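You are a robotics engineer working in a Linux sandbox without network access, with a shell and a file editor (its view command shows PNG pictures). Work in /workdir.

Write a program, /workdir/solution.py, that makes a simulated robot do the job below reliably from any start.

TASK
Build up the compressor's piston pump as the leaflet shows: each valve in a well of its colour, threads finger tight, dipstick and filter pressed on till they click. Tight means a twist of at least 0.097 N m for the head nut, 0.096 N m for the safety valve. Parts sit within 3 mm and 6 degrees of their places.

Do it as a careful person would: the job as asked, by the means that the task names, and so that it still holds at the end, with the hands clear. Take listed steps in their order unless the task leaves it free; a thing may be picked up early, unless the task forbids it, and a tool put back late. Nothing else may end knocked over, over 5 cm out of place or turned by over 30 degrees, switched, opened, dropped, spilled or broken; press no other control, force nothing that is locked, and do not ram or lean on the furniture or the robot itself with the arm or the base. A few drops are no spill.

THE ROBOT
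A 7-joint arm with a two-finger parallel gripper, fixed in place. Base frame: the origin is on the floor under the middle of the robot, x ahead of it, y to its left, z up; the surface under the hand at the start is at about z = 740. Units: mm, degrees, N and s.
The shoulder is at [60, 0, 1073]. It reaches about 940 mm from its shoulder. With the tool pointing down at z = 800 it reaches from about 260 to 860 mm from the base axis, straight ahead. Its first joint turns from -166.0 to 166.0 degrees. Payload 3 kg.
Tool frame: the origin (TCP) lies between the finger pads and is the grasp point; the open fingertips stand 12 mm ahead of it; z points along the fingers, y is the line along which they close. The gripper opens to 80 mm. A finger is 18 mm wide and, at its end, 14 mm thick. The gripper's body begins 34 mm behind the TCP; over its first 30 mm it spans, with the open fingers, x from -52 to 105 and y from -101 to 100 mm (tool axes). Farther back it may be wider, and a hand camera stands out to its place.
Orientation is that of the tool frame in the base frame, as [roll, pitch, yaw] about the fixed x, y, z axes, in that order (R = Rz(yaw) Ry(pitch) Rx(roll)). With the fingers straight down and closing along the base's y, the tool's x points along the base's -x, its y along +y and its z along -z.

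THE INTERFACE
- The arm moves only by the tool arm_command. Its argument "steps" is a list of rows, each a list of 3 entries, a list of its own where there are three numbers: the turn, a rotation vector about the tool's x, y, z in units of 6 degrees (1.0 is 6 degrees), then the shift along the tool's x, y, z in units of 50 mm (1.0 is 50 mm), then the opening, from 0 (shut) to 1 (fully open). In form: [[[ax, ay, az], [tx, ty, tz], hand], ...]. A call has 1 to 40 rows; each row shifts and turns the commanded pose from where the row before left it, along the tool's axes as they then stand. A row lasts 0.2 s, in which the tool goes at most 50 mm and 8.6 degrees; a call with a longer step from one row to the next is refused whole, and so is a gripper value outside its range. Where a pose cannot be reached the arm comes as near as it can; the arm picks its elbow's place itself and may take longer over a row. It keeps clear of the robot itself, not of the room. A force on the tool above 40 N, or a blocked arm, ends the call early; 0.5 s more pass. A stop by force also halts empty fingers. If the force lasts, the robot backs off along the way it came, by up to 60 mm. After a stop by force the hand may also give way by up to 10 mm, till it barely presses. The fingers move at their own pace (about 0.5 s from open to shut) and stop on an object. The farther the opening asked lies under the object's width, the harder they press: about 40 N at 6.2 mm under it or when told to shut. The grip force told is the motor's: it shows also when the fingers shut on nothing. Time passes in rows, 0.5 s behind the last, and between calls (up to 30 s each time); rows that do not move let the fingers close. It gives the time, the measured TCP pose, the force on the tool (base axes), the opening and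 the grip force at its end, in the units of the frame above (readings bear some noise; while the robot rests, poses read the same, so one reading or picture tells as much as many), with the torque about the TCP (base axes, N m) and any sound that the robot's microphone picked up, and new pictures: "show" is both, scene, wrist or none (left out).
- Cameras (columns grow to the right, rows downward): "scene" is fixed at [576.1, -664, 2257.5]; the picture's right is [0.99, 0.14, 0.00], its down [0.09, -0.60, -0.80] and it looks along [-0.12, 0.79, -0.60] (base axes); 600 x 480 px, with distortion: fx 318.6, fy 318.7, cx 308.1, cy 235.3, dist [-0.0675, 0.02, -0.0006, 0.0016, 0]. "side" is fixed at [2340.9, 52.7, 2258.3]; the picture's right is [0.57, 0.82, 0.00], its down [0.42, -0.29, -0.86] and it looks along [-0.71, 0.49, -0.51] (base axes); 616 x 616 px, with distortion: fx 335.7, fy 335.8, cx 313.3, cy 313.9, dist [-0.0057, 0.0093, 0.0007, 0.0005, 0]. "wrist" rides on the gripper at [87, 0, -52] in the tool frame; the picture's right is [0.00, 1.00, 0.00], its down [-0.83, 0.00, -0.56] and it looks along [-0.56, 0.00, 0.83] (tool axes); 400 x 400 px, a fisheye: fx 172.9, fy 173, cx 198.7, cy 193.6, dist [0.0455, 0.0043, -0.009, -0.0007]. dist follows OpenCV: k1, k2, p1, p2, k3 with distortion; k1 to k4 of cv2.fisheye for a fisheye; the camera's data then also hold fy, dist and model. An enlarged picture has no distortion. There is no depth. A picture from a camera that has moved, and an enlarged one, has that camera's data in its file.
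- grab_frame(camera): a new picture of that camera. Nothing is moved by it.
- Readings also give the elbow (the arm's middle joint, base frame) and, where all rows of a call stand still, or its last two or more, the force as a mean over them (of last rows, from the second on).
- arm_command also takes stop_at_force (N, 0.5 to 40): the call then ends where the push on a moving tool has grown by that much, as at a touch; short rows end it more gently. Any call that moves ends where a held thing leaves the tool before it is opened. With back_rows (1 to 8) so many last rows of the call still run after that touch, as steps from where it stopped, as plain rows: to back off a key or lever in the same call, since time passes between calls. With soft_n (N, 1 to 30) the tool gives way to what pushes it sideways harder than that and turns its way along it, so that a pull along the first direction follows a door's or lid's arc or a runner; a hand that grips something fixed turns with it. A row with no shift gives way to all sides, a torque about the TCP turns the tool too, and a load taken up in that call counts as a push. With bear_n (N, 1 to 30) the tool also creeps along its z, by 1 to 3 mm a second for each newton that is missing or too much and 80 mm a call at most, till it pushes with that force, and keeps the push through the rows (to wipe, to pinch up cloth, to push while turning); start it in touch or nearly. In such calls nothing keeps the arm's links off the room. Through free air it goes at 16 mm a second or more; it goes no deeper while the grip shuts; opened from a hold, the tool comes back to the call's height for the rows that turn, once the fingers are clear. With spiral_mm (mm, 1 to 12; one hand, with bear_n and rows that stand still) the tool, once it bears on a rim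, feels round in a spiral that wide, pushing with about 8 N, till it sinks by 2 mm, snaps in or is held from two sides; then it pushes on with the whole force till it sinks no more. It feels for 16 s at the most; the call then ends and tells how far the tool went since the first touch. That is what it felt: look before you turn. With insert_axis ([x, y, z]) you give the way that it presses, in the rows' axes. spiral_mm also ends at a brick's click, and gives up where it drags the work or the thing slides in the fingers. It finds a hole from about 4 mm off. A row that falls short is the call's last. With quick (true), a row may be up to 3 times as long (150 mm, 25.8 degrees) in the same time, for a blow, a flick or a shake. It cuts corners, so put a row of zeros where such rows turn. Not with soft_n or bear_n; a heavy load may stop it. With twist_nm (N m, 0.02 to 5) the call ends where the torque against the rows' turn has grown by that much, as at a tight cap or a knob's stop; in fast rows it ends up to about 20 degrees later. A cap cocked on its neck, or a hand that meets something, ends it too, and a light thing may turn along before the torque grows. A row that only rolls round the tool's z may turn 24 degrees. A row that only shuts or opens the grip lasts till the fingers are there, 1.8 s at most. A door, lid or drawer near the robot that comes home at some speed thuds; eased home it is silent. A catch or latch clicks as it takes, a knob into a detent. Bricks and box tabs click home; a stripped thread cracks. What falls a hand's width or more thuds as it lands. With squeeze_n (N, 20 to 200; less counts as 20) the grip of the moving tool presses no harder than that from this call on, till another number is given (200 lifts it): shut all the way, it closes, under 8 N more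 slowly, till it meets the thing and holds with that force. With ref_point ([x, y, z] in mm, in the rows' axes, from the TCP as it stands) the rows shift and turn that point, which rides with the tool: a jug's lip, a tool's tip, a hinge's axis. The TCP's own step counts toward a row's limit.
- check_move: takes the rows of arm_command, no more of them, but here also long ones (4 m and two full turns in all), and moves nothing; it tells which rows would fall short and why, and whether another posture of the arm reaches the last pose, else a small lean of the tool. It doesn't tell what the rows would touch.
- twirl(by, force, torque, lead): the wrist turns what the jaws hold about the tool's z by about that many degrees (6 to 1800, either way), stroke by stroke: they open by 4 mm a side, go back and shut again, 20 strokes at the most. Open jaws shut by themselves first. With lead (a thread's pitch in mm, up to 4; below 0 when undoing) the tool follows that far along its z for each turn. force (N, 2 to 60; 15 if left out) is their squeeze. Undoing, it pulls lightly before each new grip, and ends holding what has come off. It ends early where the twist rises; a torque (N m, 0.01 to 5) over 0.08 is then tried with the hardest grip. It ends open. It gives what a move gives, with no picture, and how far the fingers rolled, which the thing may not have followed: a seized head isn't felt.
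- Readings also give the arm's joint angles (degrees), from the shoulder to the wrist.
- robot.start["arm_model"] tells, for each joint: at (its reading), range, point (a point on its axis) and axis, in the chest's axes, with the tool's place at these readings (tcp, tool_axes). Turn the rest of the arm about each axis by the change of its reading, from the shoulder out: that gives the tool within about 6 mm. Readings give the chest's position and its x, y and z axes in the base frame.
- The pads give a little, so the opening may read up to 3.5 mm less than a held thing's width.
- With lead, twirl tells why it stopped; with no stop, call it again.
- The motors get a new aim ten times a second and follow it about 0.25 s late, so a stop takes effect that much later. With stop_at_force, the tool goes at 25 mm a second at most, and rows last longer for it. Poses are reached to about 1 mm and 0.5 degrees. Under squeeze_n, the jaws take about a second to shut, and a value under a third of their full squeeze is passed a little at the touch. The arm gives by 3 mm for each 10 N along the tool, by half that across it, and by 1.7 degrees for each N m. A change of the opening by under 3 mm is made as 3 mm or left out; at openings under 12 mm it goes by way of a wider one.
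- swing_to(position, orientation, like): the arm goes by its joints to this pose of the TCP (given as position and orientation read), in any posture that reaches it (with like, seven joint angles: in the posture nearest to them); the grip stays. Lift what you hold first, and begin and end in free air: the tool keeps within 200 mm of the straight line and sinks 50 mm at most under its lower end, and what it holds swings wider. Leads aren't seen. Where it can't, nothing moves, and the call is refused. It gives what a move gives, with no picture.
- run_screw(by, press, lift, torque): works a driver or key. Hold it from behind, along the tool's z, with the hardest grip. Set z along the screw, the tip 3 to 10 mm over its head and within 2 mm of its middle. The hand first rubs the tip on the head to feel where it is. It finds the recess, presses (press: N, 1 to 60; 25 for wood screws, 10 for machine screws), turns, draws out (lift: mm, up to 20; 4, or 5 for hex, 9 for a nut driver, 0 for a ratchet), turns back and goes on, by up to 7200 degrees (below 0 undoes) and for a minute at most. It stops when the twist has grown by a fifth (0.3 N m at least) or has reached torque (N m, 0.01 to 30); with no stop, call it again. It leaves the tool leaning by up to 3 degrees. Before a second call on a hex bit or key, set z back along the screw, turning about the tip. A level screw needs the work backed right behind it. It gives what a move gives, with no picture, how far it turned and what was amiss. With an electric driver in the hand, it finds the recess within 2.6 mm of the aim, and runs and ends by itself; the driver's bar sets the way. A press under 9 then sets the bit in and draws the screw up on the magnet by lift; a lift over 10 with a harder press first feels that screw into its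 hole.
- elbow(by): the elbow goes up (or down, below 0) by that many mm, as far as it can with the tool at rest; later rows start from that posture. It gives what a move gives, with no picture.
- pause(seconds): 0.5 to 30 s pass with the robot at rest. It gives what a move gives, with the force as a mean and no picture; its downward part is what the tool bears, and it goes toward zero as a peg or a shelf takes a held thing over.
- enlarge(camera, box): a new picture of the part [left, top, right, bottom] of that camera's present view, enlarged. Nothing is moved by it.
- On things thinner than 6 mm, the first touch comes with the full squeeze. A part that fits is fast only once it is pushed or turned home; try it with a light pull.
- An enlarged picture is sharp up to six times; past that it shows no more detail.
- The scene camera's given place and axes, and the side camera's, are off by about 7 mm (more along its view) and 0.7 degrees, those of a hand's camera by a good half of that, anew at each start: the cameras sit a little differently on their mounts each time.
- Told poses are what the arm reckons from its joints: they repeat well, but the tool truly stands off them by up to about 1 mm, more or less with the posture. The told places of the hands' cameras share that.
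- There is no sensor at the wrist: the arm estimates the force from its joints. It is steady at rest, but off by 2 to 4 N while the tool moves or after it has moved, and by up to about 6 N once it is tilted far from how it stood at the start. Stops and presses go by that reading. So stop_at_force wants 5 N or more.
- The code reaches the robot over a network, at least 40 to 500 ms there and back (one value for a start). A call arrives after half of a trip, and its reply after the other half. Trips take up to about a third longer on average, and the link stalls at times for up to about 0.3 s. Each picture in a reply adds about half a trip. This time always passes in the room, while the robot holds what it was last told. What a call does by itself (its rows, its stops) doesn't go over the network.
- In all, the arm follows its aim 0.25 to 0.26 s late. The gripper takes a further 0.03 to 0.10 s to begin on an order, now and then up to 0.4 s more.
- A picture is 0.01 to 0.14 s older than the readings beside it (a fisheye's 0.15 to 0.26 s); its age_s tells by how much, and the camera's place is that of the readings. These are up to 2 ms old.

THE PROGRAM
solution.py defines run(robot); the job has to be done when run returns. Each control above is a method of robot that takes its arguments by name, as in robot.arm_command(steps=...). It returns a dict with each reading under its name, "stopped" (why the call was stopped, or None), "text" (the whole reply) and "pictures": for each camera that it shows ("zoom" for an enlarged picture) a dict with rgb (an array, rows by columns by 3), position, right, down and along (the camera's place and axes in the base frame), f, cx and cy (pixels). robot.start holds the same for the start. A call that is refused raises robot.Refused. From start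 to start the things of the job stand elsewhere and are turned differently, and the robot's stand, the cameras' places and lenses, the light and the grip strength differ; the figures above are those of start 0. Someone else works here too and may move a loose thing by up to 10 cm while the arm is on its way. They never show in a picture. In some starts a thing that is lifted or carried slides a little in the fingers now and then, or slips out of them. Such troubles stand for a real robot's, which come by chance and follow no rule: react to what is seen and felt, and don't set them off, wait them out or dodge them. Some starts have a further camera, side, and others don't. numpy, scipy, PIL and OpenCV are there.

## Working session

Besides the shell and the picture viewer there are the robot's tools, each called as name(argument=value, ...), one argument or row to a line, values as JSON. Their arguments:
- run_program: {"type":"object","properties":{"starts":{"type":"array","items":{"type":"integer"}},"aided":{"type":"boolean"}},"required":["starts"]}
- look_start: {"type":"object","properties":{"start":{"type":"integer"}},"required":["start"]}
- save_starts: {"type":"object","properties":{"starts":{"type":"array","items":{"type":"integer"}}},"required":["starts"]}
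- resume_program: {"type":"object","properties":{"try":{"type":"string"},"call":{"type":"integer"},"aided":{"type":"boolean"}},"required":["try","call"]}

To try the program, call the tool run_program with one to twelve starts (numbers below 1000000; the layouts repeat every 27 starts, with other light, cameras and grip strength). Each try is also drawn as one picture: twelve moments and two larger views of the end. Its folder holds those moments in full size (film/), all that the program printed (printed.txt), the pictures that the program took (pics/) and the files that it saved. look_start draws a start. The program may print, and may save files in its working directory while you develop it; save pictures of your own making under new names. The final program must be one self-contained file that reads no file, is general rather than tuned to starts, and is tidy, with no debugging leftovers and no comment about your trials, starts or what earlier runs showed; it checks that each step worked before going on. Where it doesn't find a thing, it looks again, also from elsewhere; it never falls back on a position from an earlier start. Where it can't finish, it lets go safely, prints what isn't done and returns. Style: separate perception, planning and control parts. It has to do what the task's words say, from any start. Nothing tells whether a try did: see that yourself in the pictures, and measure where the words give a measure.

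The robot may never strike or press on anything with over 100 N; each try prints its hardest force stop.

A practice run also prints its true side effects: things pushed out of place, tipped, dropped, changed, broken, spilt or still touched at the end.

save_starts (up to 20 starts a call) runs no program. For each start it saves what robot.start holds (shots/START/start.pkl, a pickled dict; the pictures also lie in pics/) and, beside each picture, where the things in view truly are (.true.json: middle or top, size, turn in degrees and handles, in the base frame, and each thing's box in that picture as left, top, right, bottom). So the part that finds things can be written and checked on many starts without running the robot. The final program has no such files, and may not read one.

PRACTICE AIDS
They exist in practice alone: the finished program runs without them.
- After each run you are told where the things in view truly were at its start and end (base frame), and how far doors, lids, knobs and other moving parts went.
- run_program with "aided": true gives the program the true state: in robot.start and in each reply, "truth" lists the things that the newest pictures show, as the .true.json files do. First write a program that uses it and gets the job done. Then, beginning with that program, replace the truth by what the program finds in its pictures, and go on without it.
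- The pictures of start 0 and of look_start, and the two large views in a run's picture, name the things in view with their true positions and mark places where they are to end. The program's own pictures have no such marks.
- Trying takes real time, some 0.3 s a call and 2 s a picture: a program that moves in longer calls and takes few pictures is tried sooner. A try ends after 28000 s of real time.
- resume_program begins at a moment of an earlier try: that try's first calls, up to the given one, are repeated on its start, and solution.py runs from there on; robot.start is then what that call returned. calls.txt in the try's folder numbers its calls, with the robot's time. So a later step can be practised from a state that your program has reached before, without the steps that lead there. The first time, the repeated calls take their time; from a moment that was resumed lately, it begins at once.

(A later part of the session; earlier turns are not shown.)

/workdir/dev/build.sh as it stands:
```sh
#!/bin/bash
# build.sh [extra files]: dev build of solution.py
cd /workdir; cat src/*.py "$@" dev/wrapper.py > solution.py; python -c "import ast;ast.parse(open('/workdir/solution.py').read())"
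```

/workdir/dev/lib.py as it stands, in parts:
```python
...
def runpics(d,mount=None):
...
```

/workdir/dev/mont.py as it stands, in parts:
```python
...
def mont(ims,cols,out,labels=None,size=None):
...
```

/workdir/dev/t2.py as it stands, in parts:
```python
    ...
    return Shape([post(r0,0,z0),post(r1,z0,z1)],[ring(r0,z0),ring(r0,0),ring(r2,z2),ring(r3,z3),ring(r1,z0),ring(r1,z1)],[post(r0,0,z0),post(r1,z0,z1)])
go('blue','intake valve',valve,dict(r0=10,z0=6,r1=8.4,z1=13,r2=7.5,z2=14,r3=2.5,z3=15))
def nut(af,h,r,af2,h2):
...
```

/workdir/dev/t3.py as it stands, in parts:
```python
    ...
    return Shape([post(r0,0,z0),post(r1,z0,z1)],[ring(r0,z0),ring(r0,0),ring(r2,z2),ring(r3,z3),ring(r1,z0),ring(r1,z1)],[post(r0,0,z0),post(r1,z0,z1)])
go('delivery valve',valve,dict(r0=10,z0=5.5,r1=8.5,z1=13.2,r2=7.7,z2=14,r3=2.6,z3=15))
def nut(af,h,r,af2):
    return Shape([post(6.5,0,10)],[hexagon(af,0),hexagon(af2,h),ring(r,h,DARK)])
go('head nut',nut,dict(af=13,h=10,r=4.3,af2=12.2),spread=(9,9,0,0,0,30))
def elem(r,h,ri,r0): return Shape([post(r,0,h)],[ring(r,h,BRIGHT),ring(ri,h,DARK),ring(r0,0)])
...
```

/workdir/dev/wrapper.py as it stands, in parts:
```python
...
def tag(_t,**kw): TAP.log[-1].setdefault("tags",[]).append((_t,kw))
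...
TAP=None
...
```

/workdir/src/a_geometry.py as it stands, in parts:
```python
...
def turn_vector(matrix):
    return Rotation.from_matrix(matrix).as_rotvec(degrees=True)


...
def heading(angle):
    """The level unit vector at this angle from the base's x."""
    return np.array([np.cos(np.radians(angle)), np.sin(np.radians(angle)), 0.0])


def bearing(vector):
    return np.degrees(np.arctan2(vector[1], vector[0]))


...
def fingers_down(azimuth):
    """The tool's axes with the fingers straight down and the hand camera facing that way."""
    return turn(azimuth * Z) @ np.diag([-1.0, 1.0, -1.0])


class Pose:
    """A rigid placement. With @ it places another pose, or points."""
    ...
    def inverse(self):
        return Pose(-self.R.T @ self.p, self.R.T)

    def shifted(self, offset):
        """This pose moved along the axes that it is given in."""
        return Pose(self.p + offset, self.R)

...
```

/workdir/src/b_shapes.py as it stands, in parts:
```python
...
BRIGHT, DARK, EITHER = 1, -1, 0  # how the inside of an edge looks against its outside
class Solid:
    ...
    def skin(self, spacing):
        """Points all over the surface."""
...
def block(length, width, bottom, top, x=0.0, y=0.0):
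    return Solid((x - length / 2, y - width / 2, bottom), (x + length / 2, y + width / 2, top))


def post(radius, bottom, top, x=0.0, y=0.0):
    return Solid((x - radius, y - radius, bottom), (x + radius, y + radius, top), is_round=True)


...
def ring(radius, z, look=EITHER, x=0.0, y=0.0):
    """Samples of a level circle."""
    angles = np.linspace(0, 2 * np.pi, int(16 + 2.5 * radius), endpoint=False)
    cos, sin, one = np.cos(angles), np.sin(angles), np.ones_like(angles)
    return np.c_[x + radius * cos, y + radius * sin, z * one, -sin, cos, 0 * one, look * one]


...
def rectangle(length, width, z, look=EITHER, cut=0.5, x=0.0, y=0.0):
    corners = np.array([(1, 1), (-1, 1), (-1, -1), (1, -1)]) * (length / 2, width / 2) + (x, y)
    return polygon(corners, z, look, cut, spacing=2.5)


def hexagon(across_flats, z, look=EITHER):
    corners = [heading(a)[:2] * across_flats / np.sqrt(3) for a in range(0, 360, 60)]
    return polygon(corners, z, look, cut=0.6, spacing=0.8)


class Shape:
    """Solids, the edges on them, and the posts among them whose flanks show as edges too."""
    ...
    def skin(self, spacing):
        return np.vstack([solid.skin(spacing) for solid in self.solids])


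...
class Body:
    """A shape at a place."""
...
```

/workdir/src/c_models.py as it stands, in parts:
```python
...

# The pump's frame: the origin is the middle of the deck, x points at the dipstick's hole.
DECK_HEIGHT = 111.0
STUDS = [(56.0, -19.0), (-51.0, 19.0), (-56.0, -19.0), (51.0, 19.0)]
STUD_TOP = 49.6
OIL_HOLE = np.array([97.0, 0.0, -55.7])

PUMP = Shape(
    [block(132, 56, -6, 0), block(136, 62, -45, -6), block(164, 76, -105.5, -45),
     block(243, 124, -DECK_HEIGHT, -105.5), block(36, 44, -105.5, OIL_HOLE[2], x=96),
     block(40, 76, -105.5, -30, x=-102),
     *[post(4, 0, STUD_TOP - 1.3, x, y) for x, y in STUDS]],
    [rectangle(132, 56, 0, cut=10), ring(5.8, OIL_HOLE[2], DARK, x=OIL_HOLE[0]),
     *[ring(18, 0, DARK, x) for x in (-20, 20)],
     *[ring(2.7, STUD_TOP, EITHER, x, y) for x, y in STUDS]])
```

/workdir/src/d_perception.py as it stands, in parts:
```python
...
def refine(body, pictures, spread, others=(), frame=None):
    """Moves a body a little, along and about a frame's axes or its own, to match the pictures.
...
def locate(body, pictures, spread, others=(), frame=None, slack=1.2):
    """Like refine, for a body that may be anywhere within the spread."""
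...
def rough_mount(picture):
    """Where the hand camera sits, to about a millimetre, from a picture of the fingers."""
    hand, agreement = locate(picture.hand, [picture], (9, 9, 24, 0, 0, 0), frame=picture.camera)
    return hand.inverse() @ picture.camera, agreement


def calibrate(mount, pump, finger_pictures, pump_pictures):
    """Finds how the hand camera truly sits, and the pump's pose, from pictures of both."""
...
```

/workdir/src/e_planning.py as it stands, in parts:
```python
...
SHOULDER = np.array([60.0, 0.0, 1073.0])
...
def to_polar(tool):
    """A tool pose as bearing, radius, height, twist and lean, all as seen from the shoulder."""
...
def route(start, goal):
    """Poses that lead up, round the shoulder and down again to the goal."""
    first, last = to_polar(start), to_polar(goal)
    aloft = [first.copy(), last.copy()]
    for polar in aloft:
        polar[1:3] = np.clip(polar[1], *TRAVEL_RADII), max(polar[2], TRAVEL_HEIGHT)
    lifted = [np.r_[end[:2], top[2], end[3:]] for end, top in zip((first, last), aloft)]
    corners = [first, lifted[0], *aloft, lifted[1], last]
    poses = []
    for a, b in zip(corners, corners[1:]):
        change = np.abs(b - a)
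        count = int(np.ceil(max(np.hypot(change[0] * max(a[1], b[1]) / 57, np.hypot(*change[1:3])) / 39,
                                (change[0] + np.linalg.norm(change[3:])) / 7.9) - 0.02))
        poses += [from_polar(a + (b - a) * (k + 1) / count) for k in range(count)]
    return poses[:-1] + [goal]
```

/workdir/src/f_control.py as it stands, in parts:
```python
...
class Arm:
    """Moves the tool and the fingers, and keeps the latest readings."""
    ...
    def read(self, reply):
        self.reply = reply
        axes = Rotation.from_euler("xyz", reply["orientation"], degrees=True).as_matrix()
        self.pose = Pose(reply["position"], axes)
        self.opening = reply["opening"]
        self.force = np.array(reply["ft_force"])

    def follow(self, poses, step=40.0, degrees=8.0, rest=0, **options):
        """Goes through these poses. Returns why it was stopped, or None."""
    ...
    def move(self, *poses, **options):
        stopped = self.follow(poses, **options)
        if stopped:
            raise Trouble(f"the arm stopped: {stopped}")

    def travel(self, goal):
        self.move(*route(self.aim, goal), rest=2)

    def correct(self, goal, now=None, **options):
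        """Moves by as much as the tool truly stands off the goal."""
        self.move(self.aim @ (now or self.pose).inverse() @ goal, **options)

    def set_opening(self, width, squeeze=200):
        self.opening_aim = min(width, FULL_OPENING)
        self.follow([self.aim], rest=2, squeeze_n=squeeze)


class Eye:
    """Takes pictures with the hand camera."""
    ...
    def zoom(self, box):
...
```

View /workdir/view/a.png

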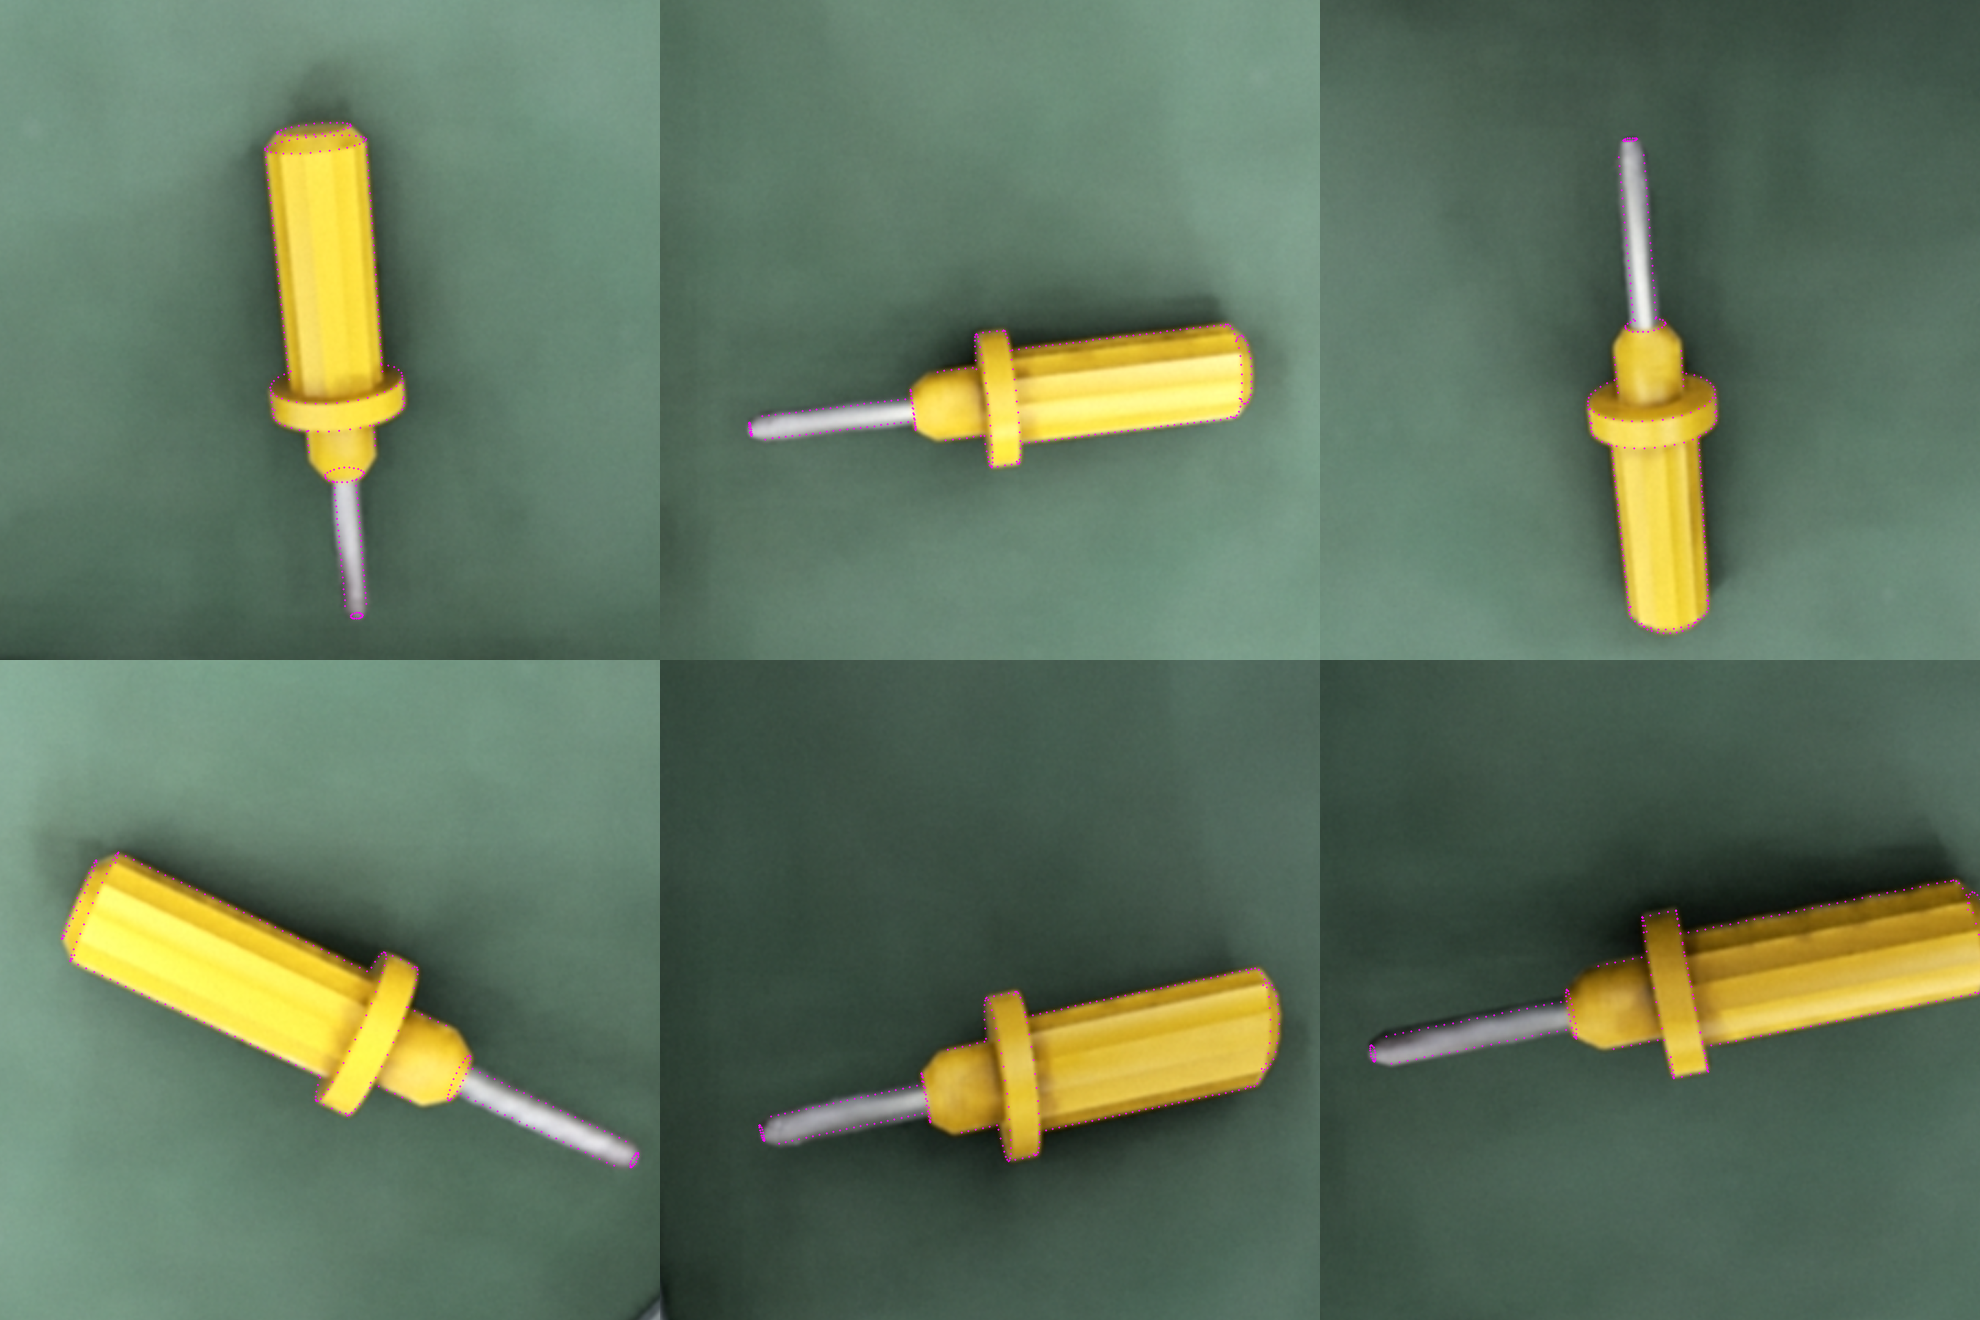

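View /workdir/view/b.png

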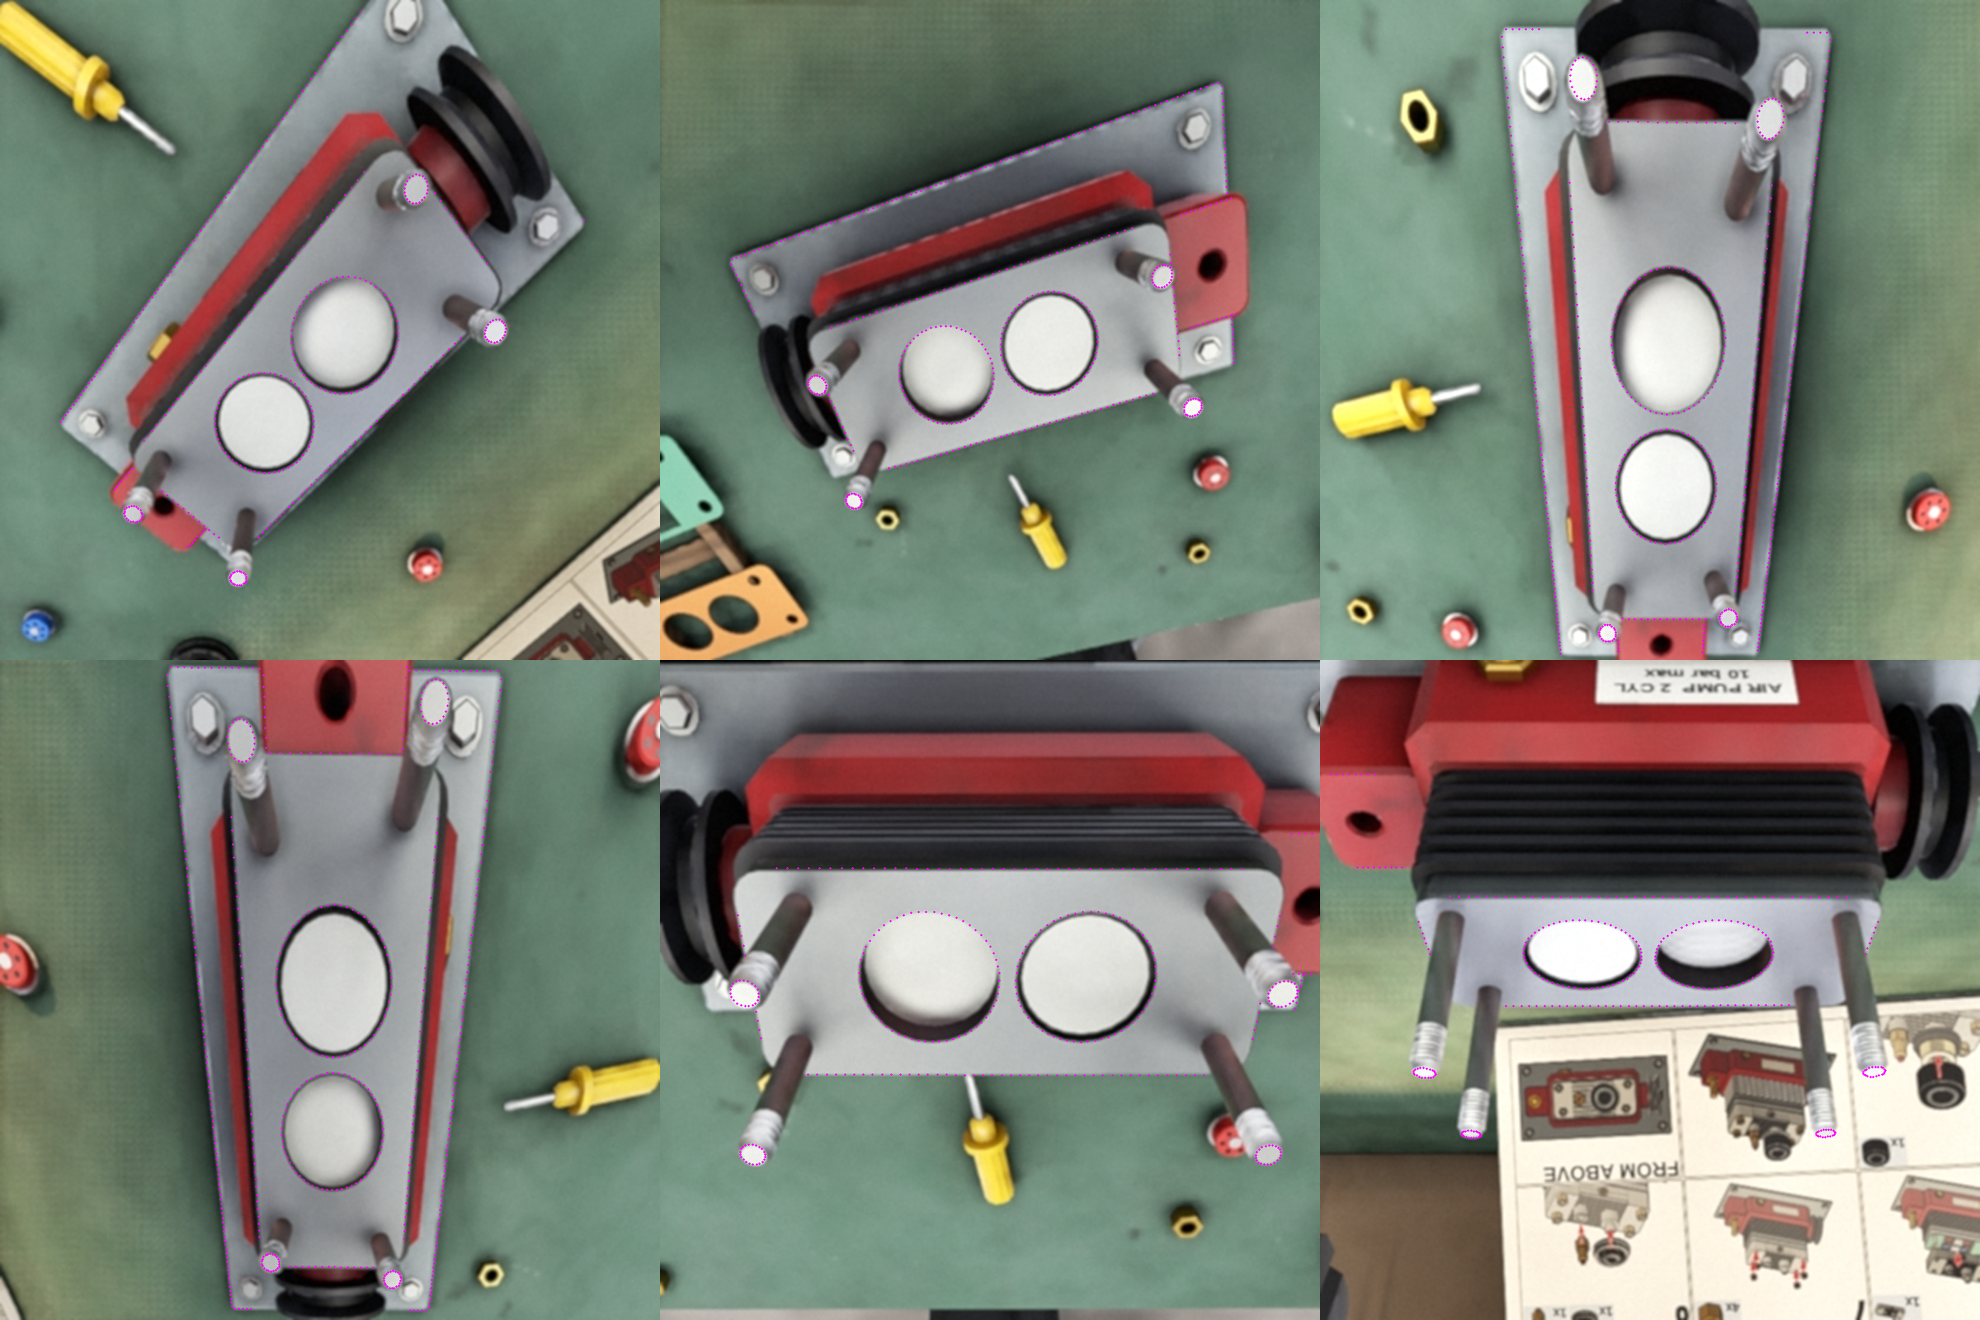

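```bash
cd /workdir; python - <<'E'
s=open('src/c_models.py').read()
i=s.index("# The pump's frame")
s=s[:i]+'''# The pump's frame: the origin is the middle of the deck, x points at the dipstick's hole.
# A part's frame has the pump's axes when it is fitted, and its origin in its underside.
DECK_HEIGHT = 111.0
STUDS = [(56.0, -19.0), (-51.0, 19.0), (-56.0, -19.0), (51.0, 19.0)]
STUD_TOP = 49.5
OIL_HOLE = (97.3, 0.0, -56.0)
WELLS = [(x, y) for y in (12.5, -12.5) for x in (20.0, -20.0)]
BOSS, SPIGOT = 24.0, -18.0


def slab(height, edges, solids=()):
    """One of the layers that go over the four studs."""
    holes = [ring(4.3, height, DARK, x, y) for x, y in STUDS]
    return Shape([block(132, 56, 0, height), *solids],
                 [rectangle(132.2, 56.3, height, cut=9), *holes, *edges])


def turned(posts, edges, solids=()):
    """A part made of posts, given as radius, bottom and top, one upon the other."""
    posts = [post(*sizes) for sizes in posts]
    return Shape([*posts, *solids], edges, flanks=posts)


PUMP = Shape(
    [block(132, 56, -6, 0), block(136, 62, -45, -6), block(164, 76, -105.5, -45),
     block(246, 126, -DECK_HEIGHT, -105.5), block(36, 44, -105.5, OIL_HOLE[2], x=94.5),
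     block(40, 76, -105.5, -30, x=-102),
     *[post(4, 0, STUD_TOP - 1.3, x, y) for x, y in STUDS]],
    [rectangle(132.2, 56.3, 0, cut=10), ring(5.9, OIL_HOLE[2], DARK, x=OIL_HOLE[0]),
     *[ring(17.9, 0, DARK, x) for x in (-20, 20)],
     *[ring(2.7, STUD_TOP, EITHER, x, y) for x, y in STUDS]])
COPPER_GASKET = slab(1.5, [ring(17.7, 1.5, EITHER, x) for x in (-20, 20)])
HEAD_GASKET = slab(1.5, [rectangle(67.5, 22.3, 1.5, EITHER, 2, y=y) for y in (-12.7, 12.7)])
VALVE_PLATE = slab(10, [*[ring(11, 10, DARK, x, y) for x, y in WELLS],
                        *[rectangle(9.8, 11.8, 10, EITHER, 1, 1.9 * x, y) for x, y in WELLS]])
HEAD = slab(26, [ring(9.6, 39, EITHER, BOSS), ring(5.25, 39, DARK, BOSS), ring(4.1, 54, DARK, SPIGOT)],
            [post(9.6, 26, 39, BOSS), post(12.6, 26, 38, SPIGOT), post(6.8, 38, 54, SPIGOT)])
VALVE = turned([(10, 0, 5.8), (8.5, 5.8, 13.5)],
               [ring(10, 0), ring(10, 5.8), ring(8.5, 5.8), ring(8.5, 13.5), ring(2.65, 15.05)])
NUT = Shape([post(6.5, 0, 10)], [hexagon(12.7, 0), hexagon(12.15, 10), ring(4.3, 10, DARK)])
SAFETY_VALVE = turned([(6.45, 22, 37.8), (3.4, 37.8, 43.5)],
                      [hexagon(17, 10), hexagon(17, 21.8), ring(6.45, 37.8), ring(3.3, 44)],
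                      [post(5, 0, 10), post(8.5, 10, 21.8)])
DIPSTICK = turned([(1.85, -35, -11), (5.15, -7.5, 0), (10, 0, 4.1), (7, 4.1, 38)],
                  [ring(1, -35.8), ring(3, -10.8), ring(10, 0), ring(10, 4.1), ring(7, 38), ring(5.1, 40)])
FILTER_BASE = Shape([post(25, 0, 4.3), post(21.9, 4.3, 10.7), post(9, 4.3, 18)],
                    [ring(25, 0), ring(25, 4.3), ring(21.9, 10.7), ring(20, 10.7, DARK),
                     ring(9, 18, BRIGHT), ring(7.2, 18, DARK)])
ELEMENT = Shape([post(18, 0, 22)], [ring(18, 0), ring(18, 22, BRIGHT), ring(10.65, 22, DARK)])
COVER = turned([(24.9, 0, 28)],
               [ring(24.8, 0), ring(25, 28), ring(16, 28.3, BRIGHT), ring(11.8, 28.3, DARK)])
'''
open('src/c_models.py','w').write(s)
E
cat > dev/x0.py <<'E'

def setup(robot,pump):
    arm=Arm(robot); eye=Eye(robot,arm); arm.set_opening(80)
    f=eye.zoom([105,170,295,340]); eye.mount,a=rough_mount(f)
    F=[eye.look(arm.pose@np.array([[x,s*y,z] for x in(-9,9) for y in (40,54) for z in(-6,12)]),4) for s in(1,-1)]
    P=[]; b=bearing(pump.p-SHOULDER)
    for k,rel in enumerate((-50,20,90,160)):
        g=Pose(pump.p+Z*175+heading(b+rel)*35,fingers_down(b+rel))
        arm.travel(g); P.append(eye.look(pump@np.array([[x,y,z] for x in(-70,70) for y in(-30,30) for z in(0,50)]+[[105,0,-55]]))); tag('pump')
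    eye.mount,pump,ag=calibrate(eye.mount,pump,F,P); print('mount',eye.mount.p,'pump',pump.p,pump.yaw,ag)
    tag('cal',mount=(eye.mount.p,eye.mount.R),pump=(pump.p,pump.R))
    return arm,eye,pump
def all_truth(robot):
    T=[]
    for e in TAP.log:
        for o in e.get('reply',{}).get('truth') or []:
            T=[t for t in T if t['name']!=o['name'] or (o['name'] in('head nut','intake valve','delivery valve') and np.linalg.norm(np.subtract(t['centre'],o['centre']))>8)]+[o]
    return T
def P6(p): return np.r_[p.p,turn_vector(p.R)]
def rd(arm,t=''):
    r=arm.reply; print(f'  [{TAP.n}] {t}: p',arm.pose.p,'err',arm.pose.p-arm.aim.p,'F',arm.force,'T',np.array(r['ft_torque']),'op',arm.opening,r['finger_force'],r['stopped'] or '',{k:v for k,v in r.items() if 'sound' in k or 'hear' in k} or '')
class X:
    def __init__(s,robot,pump):
        s.robot=robot; s.arm,s.eye,s.pump=setup(robot,pump); s.fixed=[Body(PUMP,s.pump)]
    def truth(s,name,near=None):
        T=[t for t in all_truth(s.robot) if t['name']==name]
        return min(T,key=lambda t:np.linalg.norm(np.subtract(t['centre'],near)[:2]) if near is not None else 0)
    def look(s,body,t='',pad=1.,more=()):
        p=s.eye.look(np.vstack([body.pose@(body.shape.skin(100)*pad),*more]),8); tag(t,pose=(body.pose.p,body.pose.R)); return p
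    def pick(s,shape,pose,grasp,width,squeeze,spread=(3,3,1.5,0,0,3),open_=16):
        "grasp: tool pose in part frame"
        a=s.arm; a.opening_aim=min(80,width+open_)
        a.travel((pose@grasp).shifted(Z*50))
        p=s.look(Body(shape,pose),'hover'); pose,ag=locate(Body(shape,pose),[p],spread); print('hover',pose.p,pose.yaw,ag)
        g=pose@grasp; a.move(g.shifted(Z*25),rest=1); st=a.follow([g],step=3,rest=2,stop_at_force=10); rd(a,'down')
        p=s.look(Body(shape,pose),'at'); p2,ag=refine(Body(shape,pose),[p],spread); print('at',p2.p,p2.yaw,ag,'in hand',P6(grasp.inverse().inverse()@p.tool.inverse()@p2))
        a.set_opening(0,squeeze); rd(a,'shut')
        a.move(a.aim.shifted(Z*30),step=10,rest=2); rd(a,'lift')
        return s.inhand(shape,p.tool.inverse()@p2,grasp)
    def inhand(s,shape,held,grasp,spread=(3,.5,3,1,5,1)):
        a=s.arm; p=s.look(Body(shape,a.pose@held),'inhand')
        q,ag=locate(Body(shape,p.tool@held),[p],spread,s.fixed,p.tool); held=p.tool.inverse()@q; tag('fit',pose=(q.p,q.R)); print('held',P6(grasp@held),ag); s.pic=p
        return held
    def place(s,shape,held,grasp,seat,entry,stop=0.,force=10,step=1.5):
        a=s.arm; seat=s.pump@seat
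        a.travel((seat@held.inverse()).shifted(Z*(entry+25))); a.move((seat@held.inverse()).shifted(Z*(entry+4)),step=8,rest=2)
        for k in range(3):
            held=s.inhand(shape,held,grasp); goal=(seat@held.inverse()).shifted(Z*(entry+4)); e=goal.p-s.pic.tool.p; print('  off',e,turn_vector(goal.R@s.pic.tool.R.T))
            if k==0:
                pp=s.eye.look(s.pump@np.array([[x,y,z] for x in(-66,66) for y in(-28,28) for z in(0,50)])); tag('pump')
                q,ag=refine(s.fixed[0],[pp],(1,1,1,.3,.3,.5),s.fixed[1:]+[Body(shape,pp.tool@held)]); print('  pump',P6(s.pump.inverse()@q),ag)
            if np.linalg.norm(e[:2])<.3: break
            a.correct(goal,s.pic.tool,rest=2)
        z=a.aim
        for d in (8,entry+4-stop):
            st=a.follow([z.shifted(-Z*min(d,entry+4-stop))],step=step,rest=2,stop_at_force=force); rd(a,'insert'); print('   part at',P6(seat.inverse()@a.pose@held))
            if st: break
        return held
    def release(s,shape,seat,width,up=60):
        a=s.arm; a.set_opening(width); rd(a,'open'); a.move(a.aim.shifted(Z*up),step=15,rest=2)
        b=Body(shape,s.pump@seat); p=s.look(b,'done'); q,ag=locate(b,[p],(1.5,1.5,4,1,1,1),s.fixed); print('done',P6(b.pose.inverse()@q),ag); s.fixed.append(b)
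    def best(s,pose,grasps):
        return min(grasps,key=lambda g:max(abs(to_polar(pose@g)[3]-52),abs(to_polar(s.pump@g)[3]-52)))
def G(z,az,x=0): return Pose([x,0,z],fingers_down(az))
def level(t,z): return Pose.level([*t['centre'][:2],z],t['yaw'])
E
cat > dev/x2.py <<'E'
def run(robot):
    x=X(robot,Pose.level([494.4,495.7,851],-45))
    pose=level(x.truth('copper gasket'),754); g=x.best(pose,[G(8,0),G(8,180)])
    held=x.pick(COPPER_GASKET,pose,g,56,20)
    x.place(COPPER_GASKET,held,g,Pose(),49.5,stop=1); x.release(COPPER_GASKET,Pose(),64)
    pose=level(x.truth('valve plate'),740); g=x.best(pose,[G(14,0),G(14,180)])
    held=x.pick(VALVE_PLATE,pose,g,56,40)
    x.place(VALVE_PLATE,held,g,Pose([0,0,1.5]),48,stop=-1); x.release(VALVE_PLATE,Pose([0,0,1.5]),64)
E
python - <<'E'
s=open('/workdir/src/e_planning.py').read()
s=s.replace("""    lifted = [np.r_[end[:2], top[2], end[3:]] for end, top in zip((first, last), aloft)]
""","""    lifted = [np.r_[end[0], min(end[1], 765), top[2], end[3:]] for end, top in zip((first, last), aloft)]
""")
open('/workdir/src/e_planning.py','w').write(s)
s=open('/workdir/dev/x0.py').read()
s=s.replace("class X:","class Exp:"); open('/workdir/dev/x0.py','w').write(s)
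E
sed -i 's/x=X(/x=Exp(/' dev/x2.py; dev/build.sh dev/x0.py dev/x2.py
```

```text
(no output)
```

run_program(
  starts=[2],
  aided=true,
)

```text
start 2: the program ran to its end; ended at 100 s after 55 calls; force stops 0; side effects: none; picture: runs/012_start2/film.png
truly, at the start (base frame, mm): copper gasket middle [223.0, 575.0, 755.0], turned -38.0 degrees; valve plate middle [371.0, 737.0, 745.0], turned -170.0 degrees; delivery valve middle [483.0, 334.0, 747.0], turned 142.0 degrees; intake valve middle [664.0, 322.0, 747.0], turned -16.0 degrees; intake valve middle [763.0, 190.0, 747.0], turned -151.0 degrees; head gasket middle [282.0, 650.0, 755.0], turned -38.0 degrees; cylinder head middle [793.0, 337.0, 767.0], turned 30.0 degrees; pleated element middle [679.0, 162.0, 751.0], turned 74.0 degrees; pump dipstick middle [403.0, 412.0, 750.0], turned -58.0 degrees; safety valve middle [149.0, 754.0, 793.0], turned -52.0 degrees; filter base middle [706.0, 425.0, 749.0], turned 143.0 degrees; filter cover middle [501.0, 216.0, 754.0], turned 163.0 degrees
truly, at the end (base frame, mm): copper gasket middle [494.0, 495.0, 853.0], turned -45.0 degrees; valve plate middle [495.0, 496.0, 859.0], turned -45.0 degrees; delivery valve middle [624.0, 569.0, 747.0], turned -125.0 degrees; delivery valve middle [483.0, 334.0, 747.0], turned 142.0 degrees; intake valve middle [664.0, 322.0, 747.0], turned -16.0 degrees; intake valve middle [763.0, 190.0, 747.0], turned -151.0 degrees; head gasket middle [282.0, 650.0, 755.0], turned -38.0 degrees; cylinder head middle [793.0, 337.0, 767.0], turned 30.0 degrees; pleated element middle [679.0, 162.0, 751.0], turned 74.0 degrees; head nut middle [357.0, 497.0, 745.0], turned 113.0 degrees; head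 nut middle [209.0, 469.0, 745.0], turned 46.0 degrees; head nut middle [435.0, 303.0, 745.0], turned 20.0 degrees; pump dipstick middle [403.0, 412.0, 750.0], turned -58.0 degrees; safety valve middle [149.0, 754.0, 793.0], turned -52.0 degrees; filter base middle [706.0, 425.0, 749.0], turned 143.0 degrees; filter cover middle [501.0, 216.0, 754.0], turned 163.0 degrees
.27 -0.1  -0.62] F [0.9 0.6 0.4] T [ 0.05 -0.04  0.03] op 55.7 16.3  
held [ 0.25  0.05  0.33 -0.34  0.07 -0.24] 0.9266862170087976
held [ 0.25  0.07 -3.9  -0.23  0.83 -0.14] 0.8724035608308607
  off [-0.45 -0.04  4.93] [-0.75 -0.57 -0.12]
  pump [ 0.09 -0.26  0.25  0.04  0.17 -0.05] 0.9836065573770492
held [ 0.21  0.07 -3.9  -0.33  0.86 -0.11] 0.8672566371681416
  off [ 0.34 -0.42  0.22] [ 0.13  0.09 -0.15]
held [ 0.2   0.05 -3.95 -0.29  0.89 -0.12] 0.8908554572271387
  off [-0.95 -0.09 -0.22] [ 0.08  0.12 -0.13]
  [30] insert: p [494.2 494.8 908.4] err [ 0.64 -0.51 -0.96] F [0.7 1.4 1.4] T [-0.08 -0.08  0.25] op 55.7 16.6  
   part at [ 0.61 -1.05 45.21 -0.09 -0.21 -0.37]
  [31] insert: p [494.5 494.9 864.2] err [ 0.94 -0.41 -0.66] F [1.  1.2 0.9] T [ 0.02 -0.06  0.19] op 55.7 16.4  
   part at [ 0.75 -0.75  1.01  0.01 -0.21 -0.37]
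  [32] open: p [494.6 494.8 864.2] err [ 1.04 -0.51 -0.66] F [ 1.3  0.9 -0.6] T [-0.13  0.03  0.18] op 63.7 0.1  
done [ 0.02 -0.99  1.34 -0.26 -0.22 -0.37] 0.9068100358422939
hover [371.12 737.17 740.26] -169.8393432017939 0.9572072072072072
  [38] down: p [372.1 734.8 753.4] err [ 0.98 -2.37 -0.86] F [-0.2  0.2  0.3] T [-0.06 -0.28  0.04] op 71.7 0.1  
at [371.43 736.65 740.01] -169.8681388136871 0.8423423423423423 in hand [ 0.28 -1.85  0.67  0.4  -0.05  0.14]
  [40] shut: p [372.3 735.3 753.4] err [ 1.18 -1.87 -0.86] F [-0.2 -1.9 -0.3] T [ 0.19 -0.3   0.13] op 56.0 28.1  
  [41] lift: p [372.1 734.  783.4] err [ 0.98 -3.17 -0.86] F [-0.1  0.8 -3.6] T [ 0.08 -0.22  0.23] op 55.8 28.3  
held [ 0.33  0.13  0.68  0.28 -0.17  0.16] 0.8671171171171173
held [ 0.28  0.1   0.63  0.25 -0.15  0.13] 0.7927927927927928
  off [-0.23  4.18  3.54] [-0.58 -0.06  0.49]
  pump [-0.4  -0.24  0.02 -0.01 -0.   -0.15] 0.9375
held [ 0.28  0.08  0.62  0.33 -0.16  0.12] 0.777027027027027
  off [ 0.29  0.23 -0.36] [ 0.01  0.28 -0.01]
held [ 0.27  0.08  0.61  0.32 -0.14  0.12] 0.7747747747747747
  off [0.23 0.07 0.16] [-0.18 -0.21 -0.02]
  [51] insert: p [495.  495.5 910.3] err [ 0.35 -4.84 -2.91] F [-1.1 -1.1 -2.2] T [ 0.11 -0.3   0.01] op 55.8 27.7  
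   part at [ 0.45 -0.11 44.16 -0.17  0.16 -0.03]
  [52] insert: p [494.8 495.8 867. ] err [ 0.15 -4.54 -1.21] F [-0.7 -0.4  0.2] T [ 0.12 -0.04  0.23] op 56.0 28.0  
   part at [ 0.12 -0.02  0.86 -0.08  0.06 -0.03]
  [53] open: p [494.5 495.3 865. ] err [-0.15 -5.04 -3.21] F [0.5 0.8 0.4] T [ 0.01 -0.05  0.28] op 64.0 0.0  
done [ 0.16  0.09  0.74 -0.08  0.08  0.01] 0.7284263959390864
cpu 2 s, 55 calls
```

```bash
cd /workdir; head -9 runs/012_start2/printed.txt; cat > dev/v.py <<'E'
"v.py run [from to] : montage of a run's enlarged pictures"
from lib import *
P,log=runpics(sys.argv[1]); a=int(sys.argv[2]) if len(sys.argv)>2 else 0; b=int(sys.argv[3]) if len(sys.argv)>3 else 9999
P=[p for p in P if a<=p.n<=b]; n=len(P); cols=2 if n<=4 else 3 if n<=6 else 4 if n<=12 else 6 if n<=30 else 8
mont([p.rgb for p in P],cols,'/workdir/view/a.png',[f'{p.n} {" ".join(p.tags)}' for p in P],size=min(500,1600//cols))
E
cd dev; python v.py 012 13; python - <<'E'
from lib import *
P,log=runpics('012')
for n in (14,16,18,20,21,23,36,38,43,44,46,51,52): 
    r=log[n]['reply']
    if 'joint angles' in r: print(n,r['joint angles'],r['text'][:300] if n in(18,38) else '')
E
```

```text
mount [ 83.55  -3.41 -46.18] pump [494.88 495.73 851.25] -45.151123041865816 [0.96 0.94 0.93 0.93 0.66 0.52]
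hover [222.63 575.   754.32] -38.607256507600916 0.9912790697674417
  [16] down: p [223.  575.3 761.7] err [ 0.37  0.3  -0.62] F [1.1 0.7 1.5] T [-0.03 -0.12  0.19] op 72.0 0.0  
at [222.81 575.27 754.13] -38.63575123595242 0.9796511627906976 in hand [ 0.23 -0.45  0.42 -0.35  0.04 -0.25]
  [18] shut: p [223.  575.3 761.7] err [ 0.37  0.3  -0.62] F [1.1 0.8 1.5] T [-0.06 -0.11  0.2 ] op 55.7 16.7  
  [19] lift: p [222.9 574.9 791.7] err [ 0.27 -0.1  -0.62] F [0.9 0.6 0.4] T [ 0.05 -0.04  0.03] op 55.7 16.3  
held [ 0.25  0.05  0.33 -0.34  0.07 -0.24] 0.9266862170087976
held [ 0.25  0.07 -3.9  -0.23  0.83 -0.14] 0.8724035608308607
  off [-0.45 -0.04  4.93] [-0.75 -0.57 -0.12]
16 [-69.9, -46.3, 144.9, 111.8, 44.4, 36.1, -95.8] 
18 [-70.0, -46.3, 144.9, 111.8, 44.4, 36.2, -95.8] clock: 29.8
position: [223.0, 575.3, 761.7]
orientation: [-179.8, -0.1, -38.4]
ft_force: [1.1, 0.8, 1.5]
mean force: [1.11, 0.87, 1.47]
ft_torque: [-0.06, -0.11, 0.2]
opening: 55.7
finger_force: 16.7
joint angles: [-70.0, -46.3, 144.9, 111.8, 44.4, 36.2, -95.8]
elbow: [10.0, 275.0, 1243.1]
joints al
21 [-88.2, -39.7, 129.0, 99.5, 35.3, 57.9, -107.2] 
38 [-101.0, -90.6, 127.9, 25.2, 55.2, 74.0, 48.5] clock: 68.8
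position: [372.1, 734.8, 753.4]
orientation: [179.7, 0.1, -170.0]
ft_force: [-0.2, 0.2, 0.3]
mean force: [-0.23, 0.23, 0.25]
ft_torque: [-0.06, -0.28, 0.04]
opening: 71.7
finger_force: 0.1
joint angles: [-101.0, -90.6, 127.9, 25.2, 55.2, 74.0, 48.5]
elbow: [183.8, 296.9, 1019.0]
joints a
43 [-88.8, -38.6, 129.4, 100.1, 35.2, 58.4, -106.9] 
44 [-90.4, -39.8, 131.7, 100.5, 35.9, 56.2, -107.3] 
51 [-90.8, -40.9, 132.1, 99.2, 36.0, 56.9, -107.4] 
52 [-92.4, -44.8, 134.6, 99.5, 39.2, 53.2, -109.0] 
```

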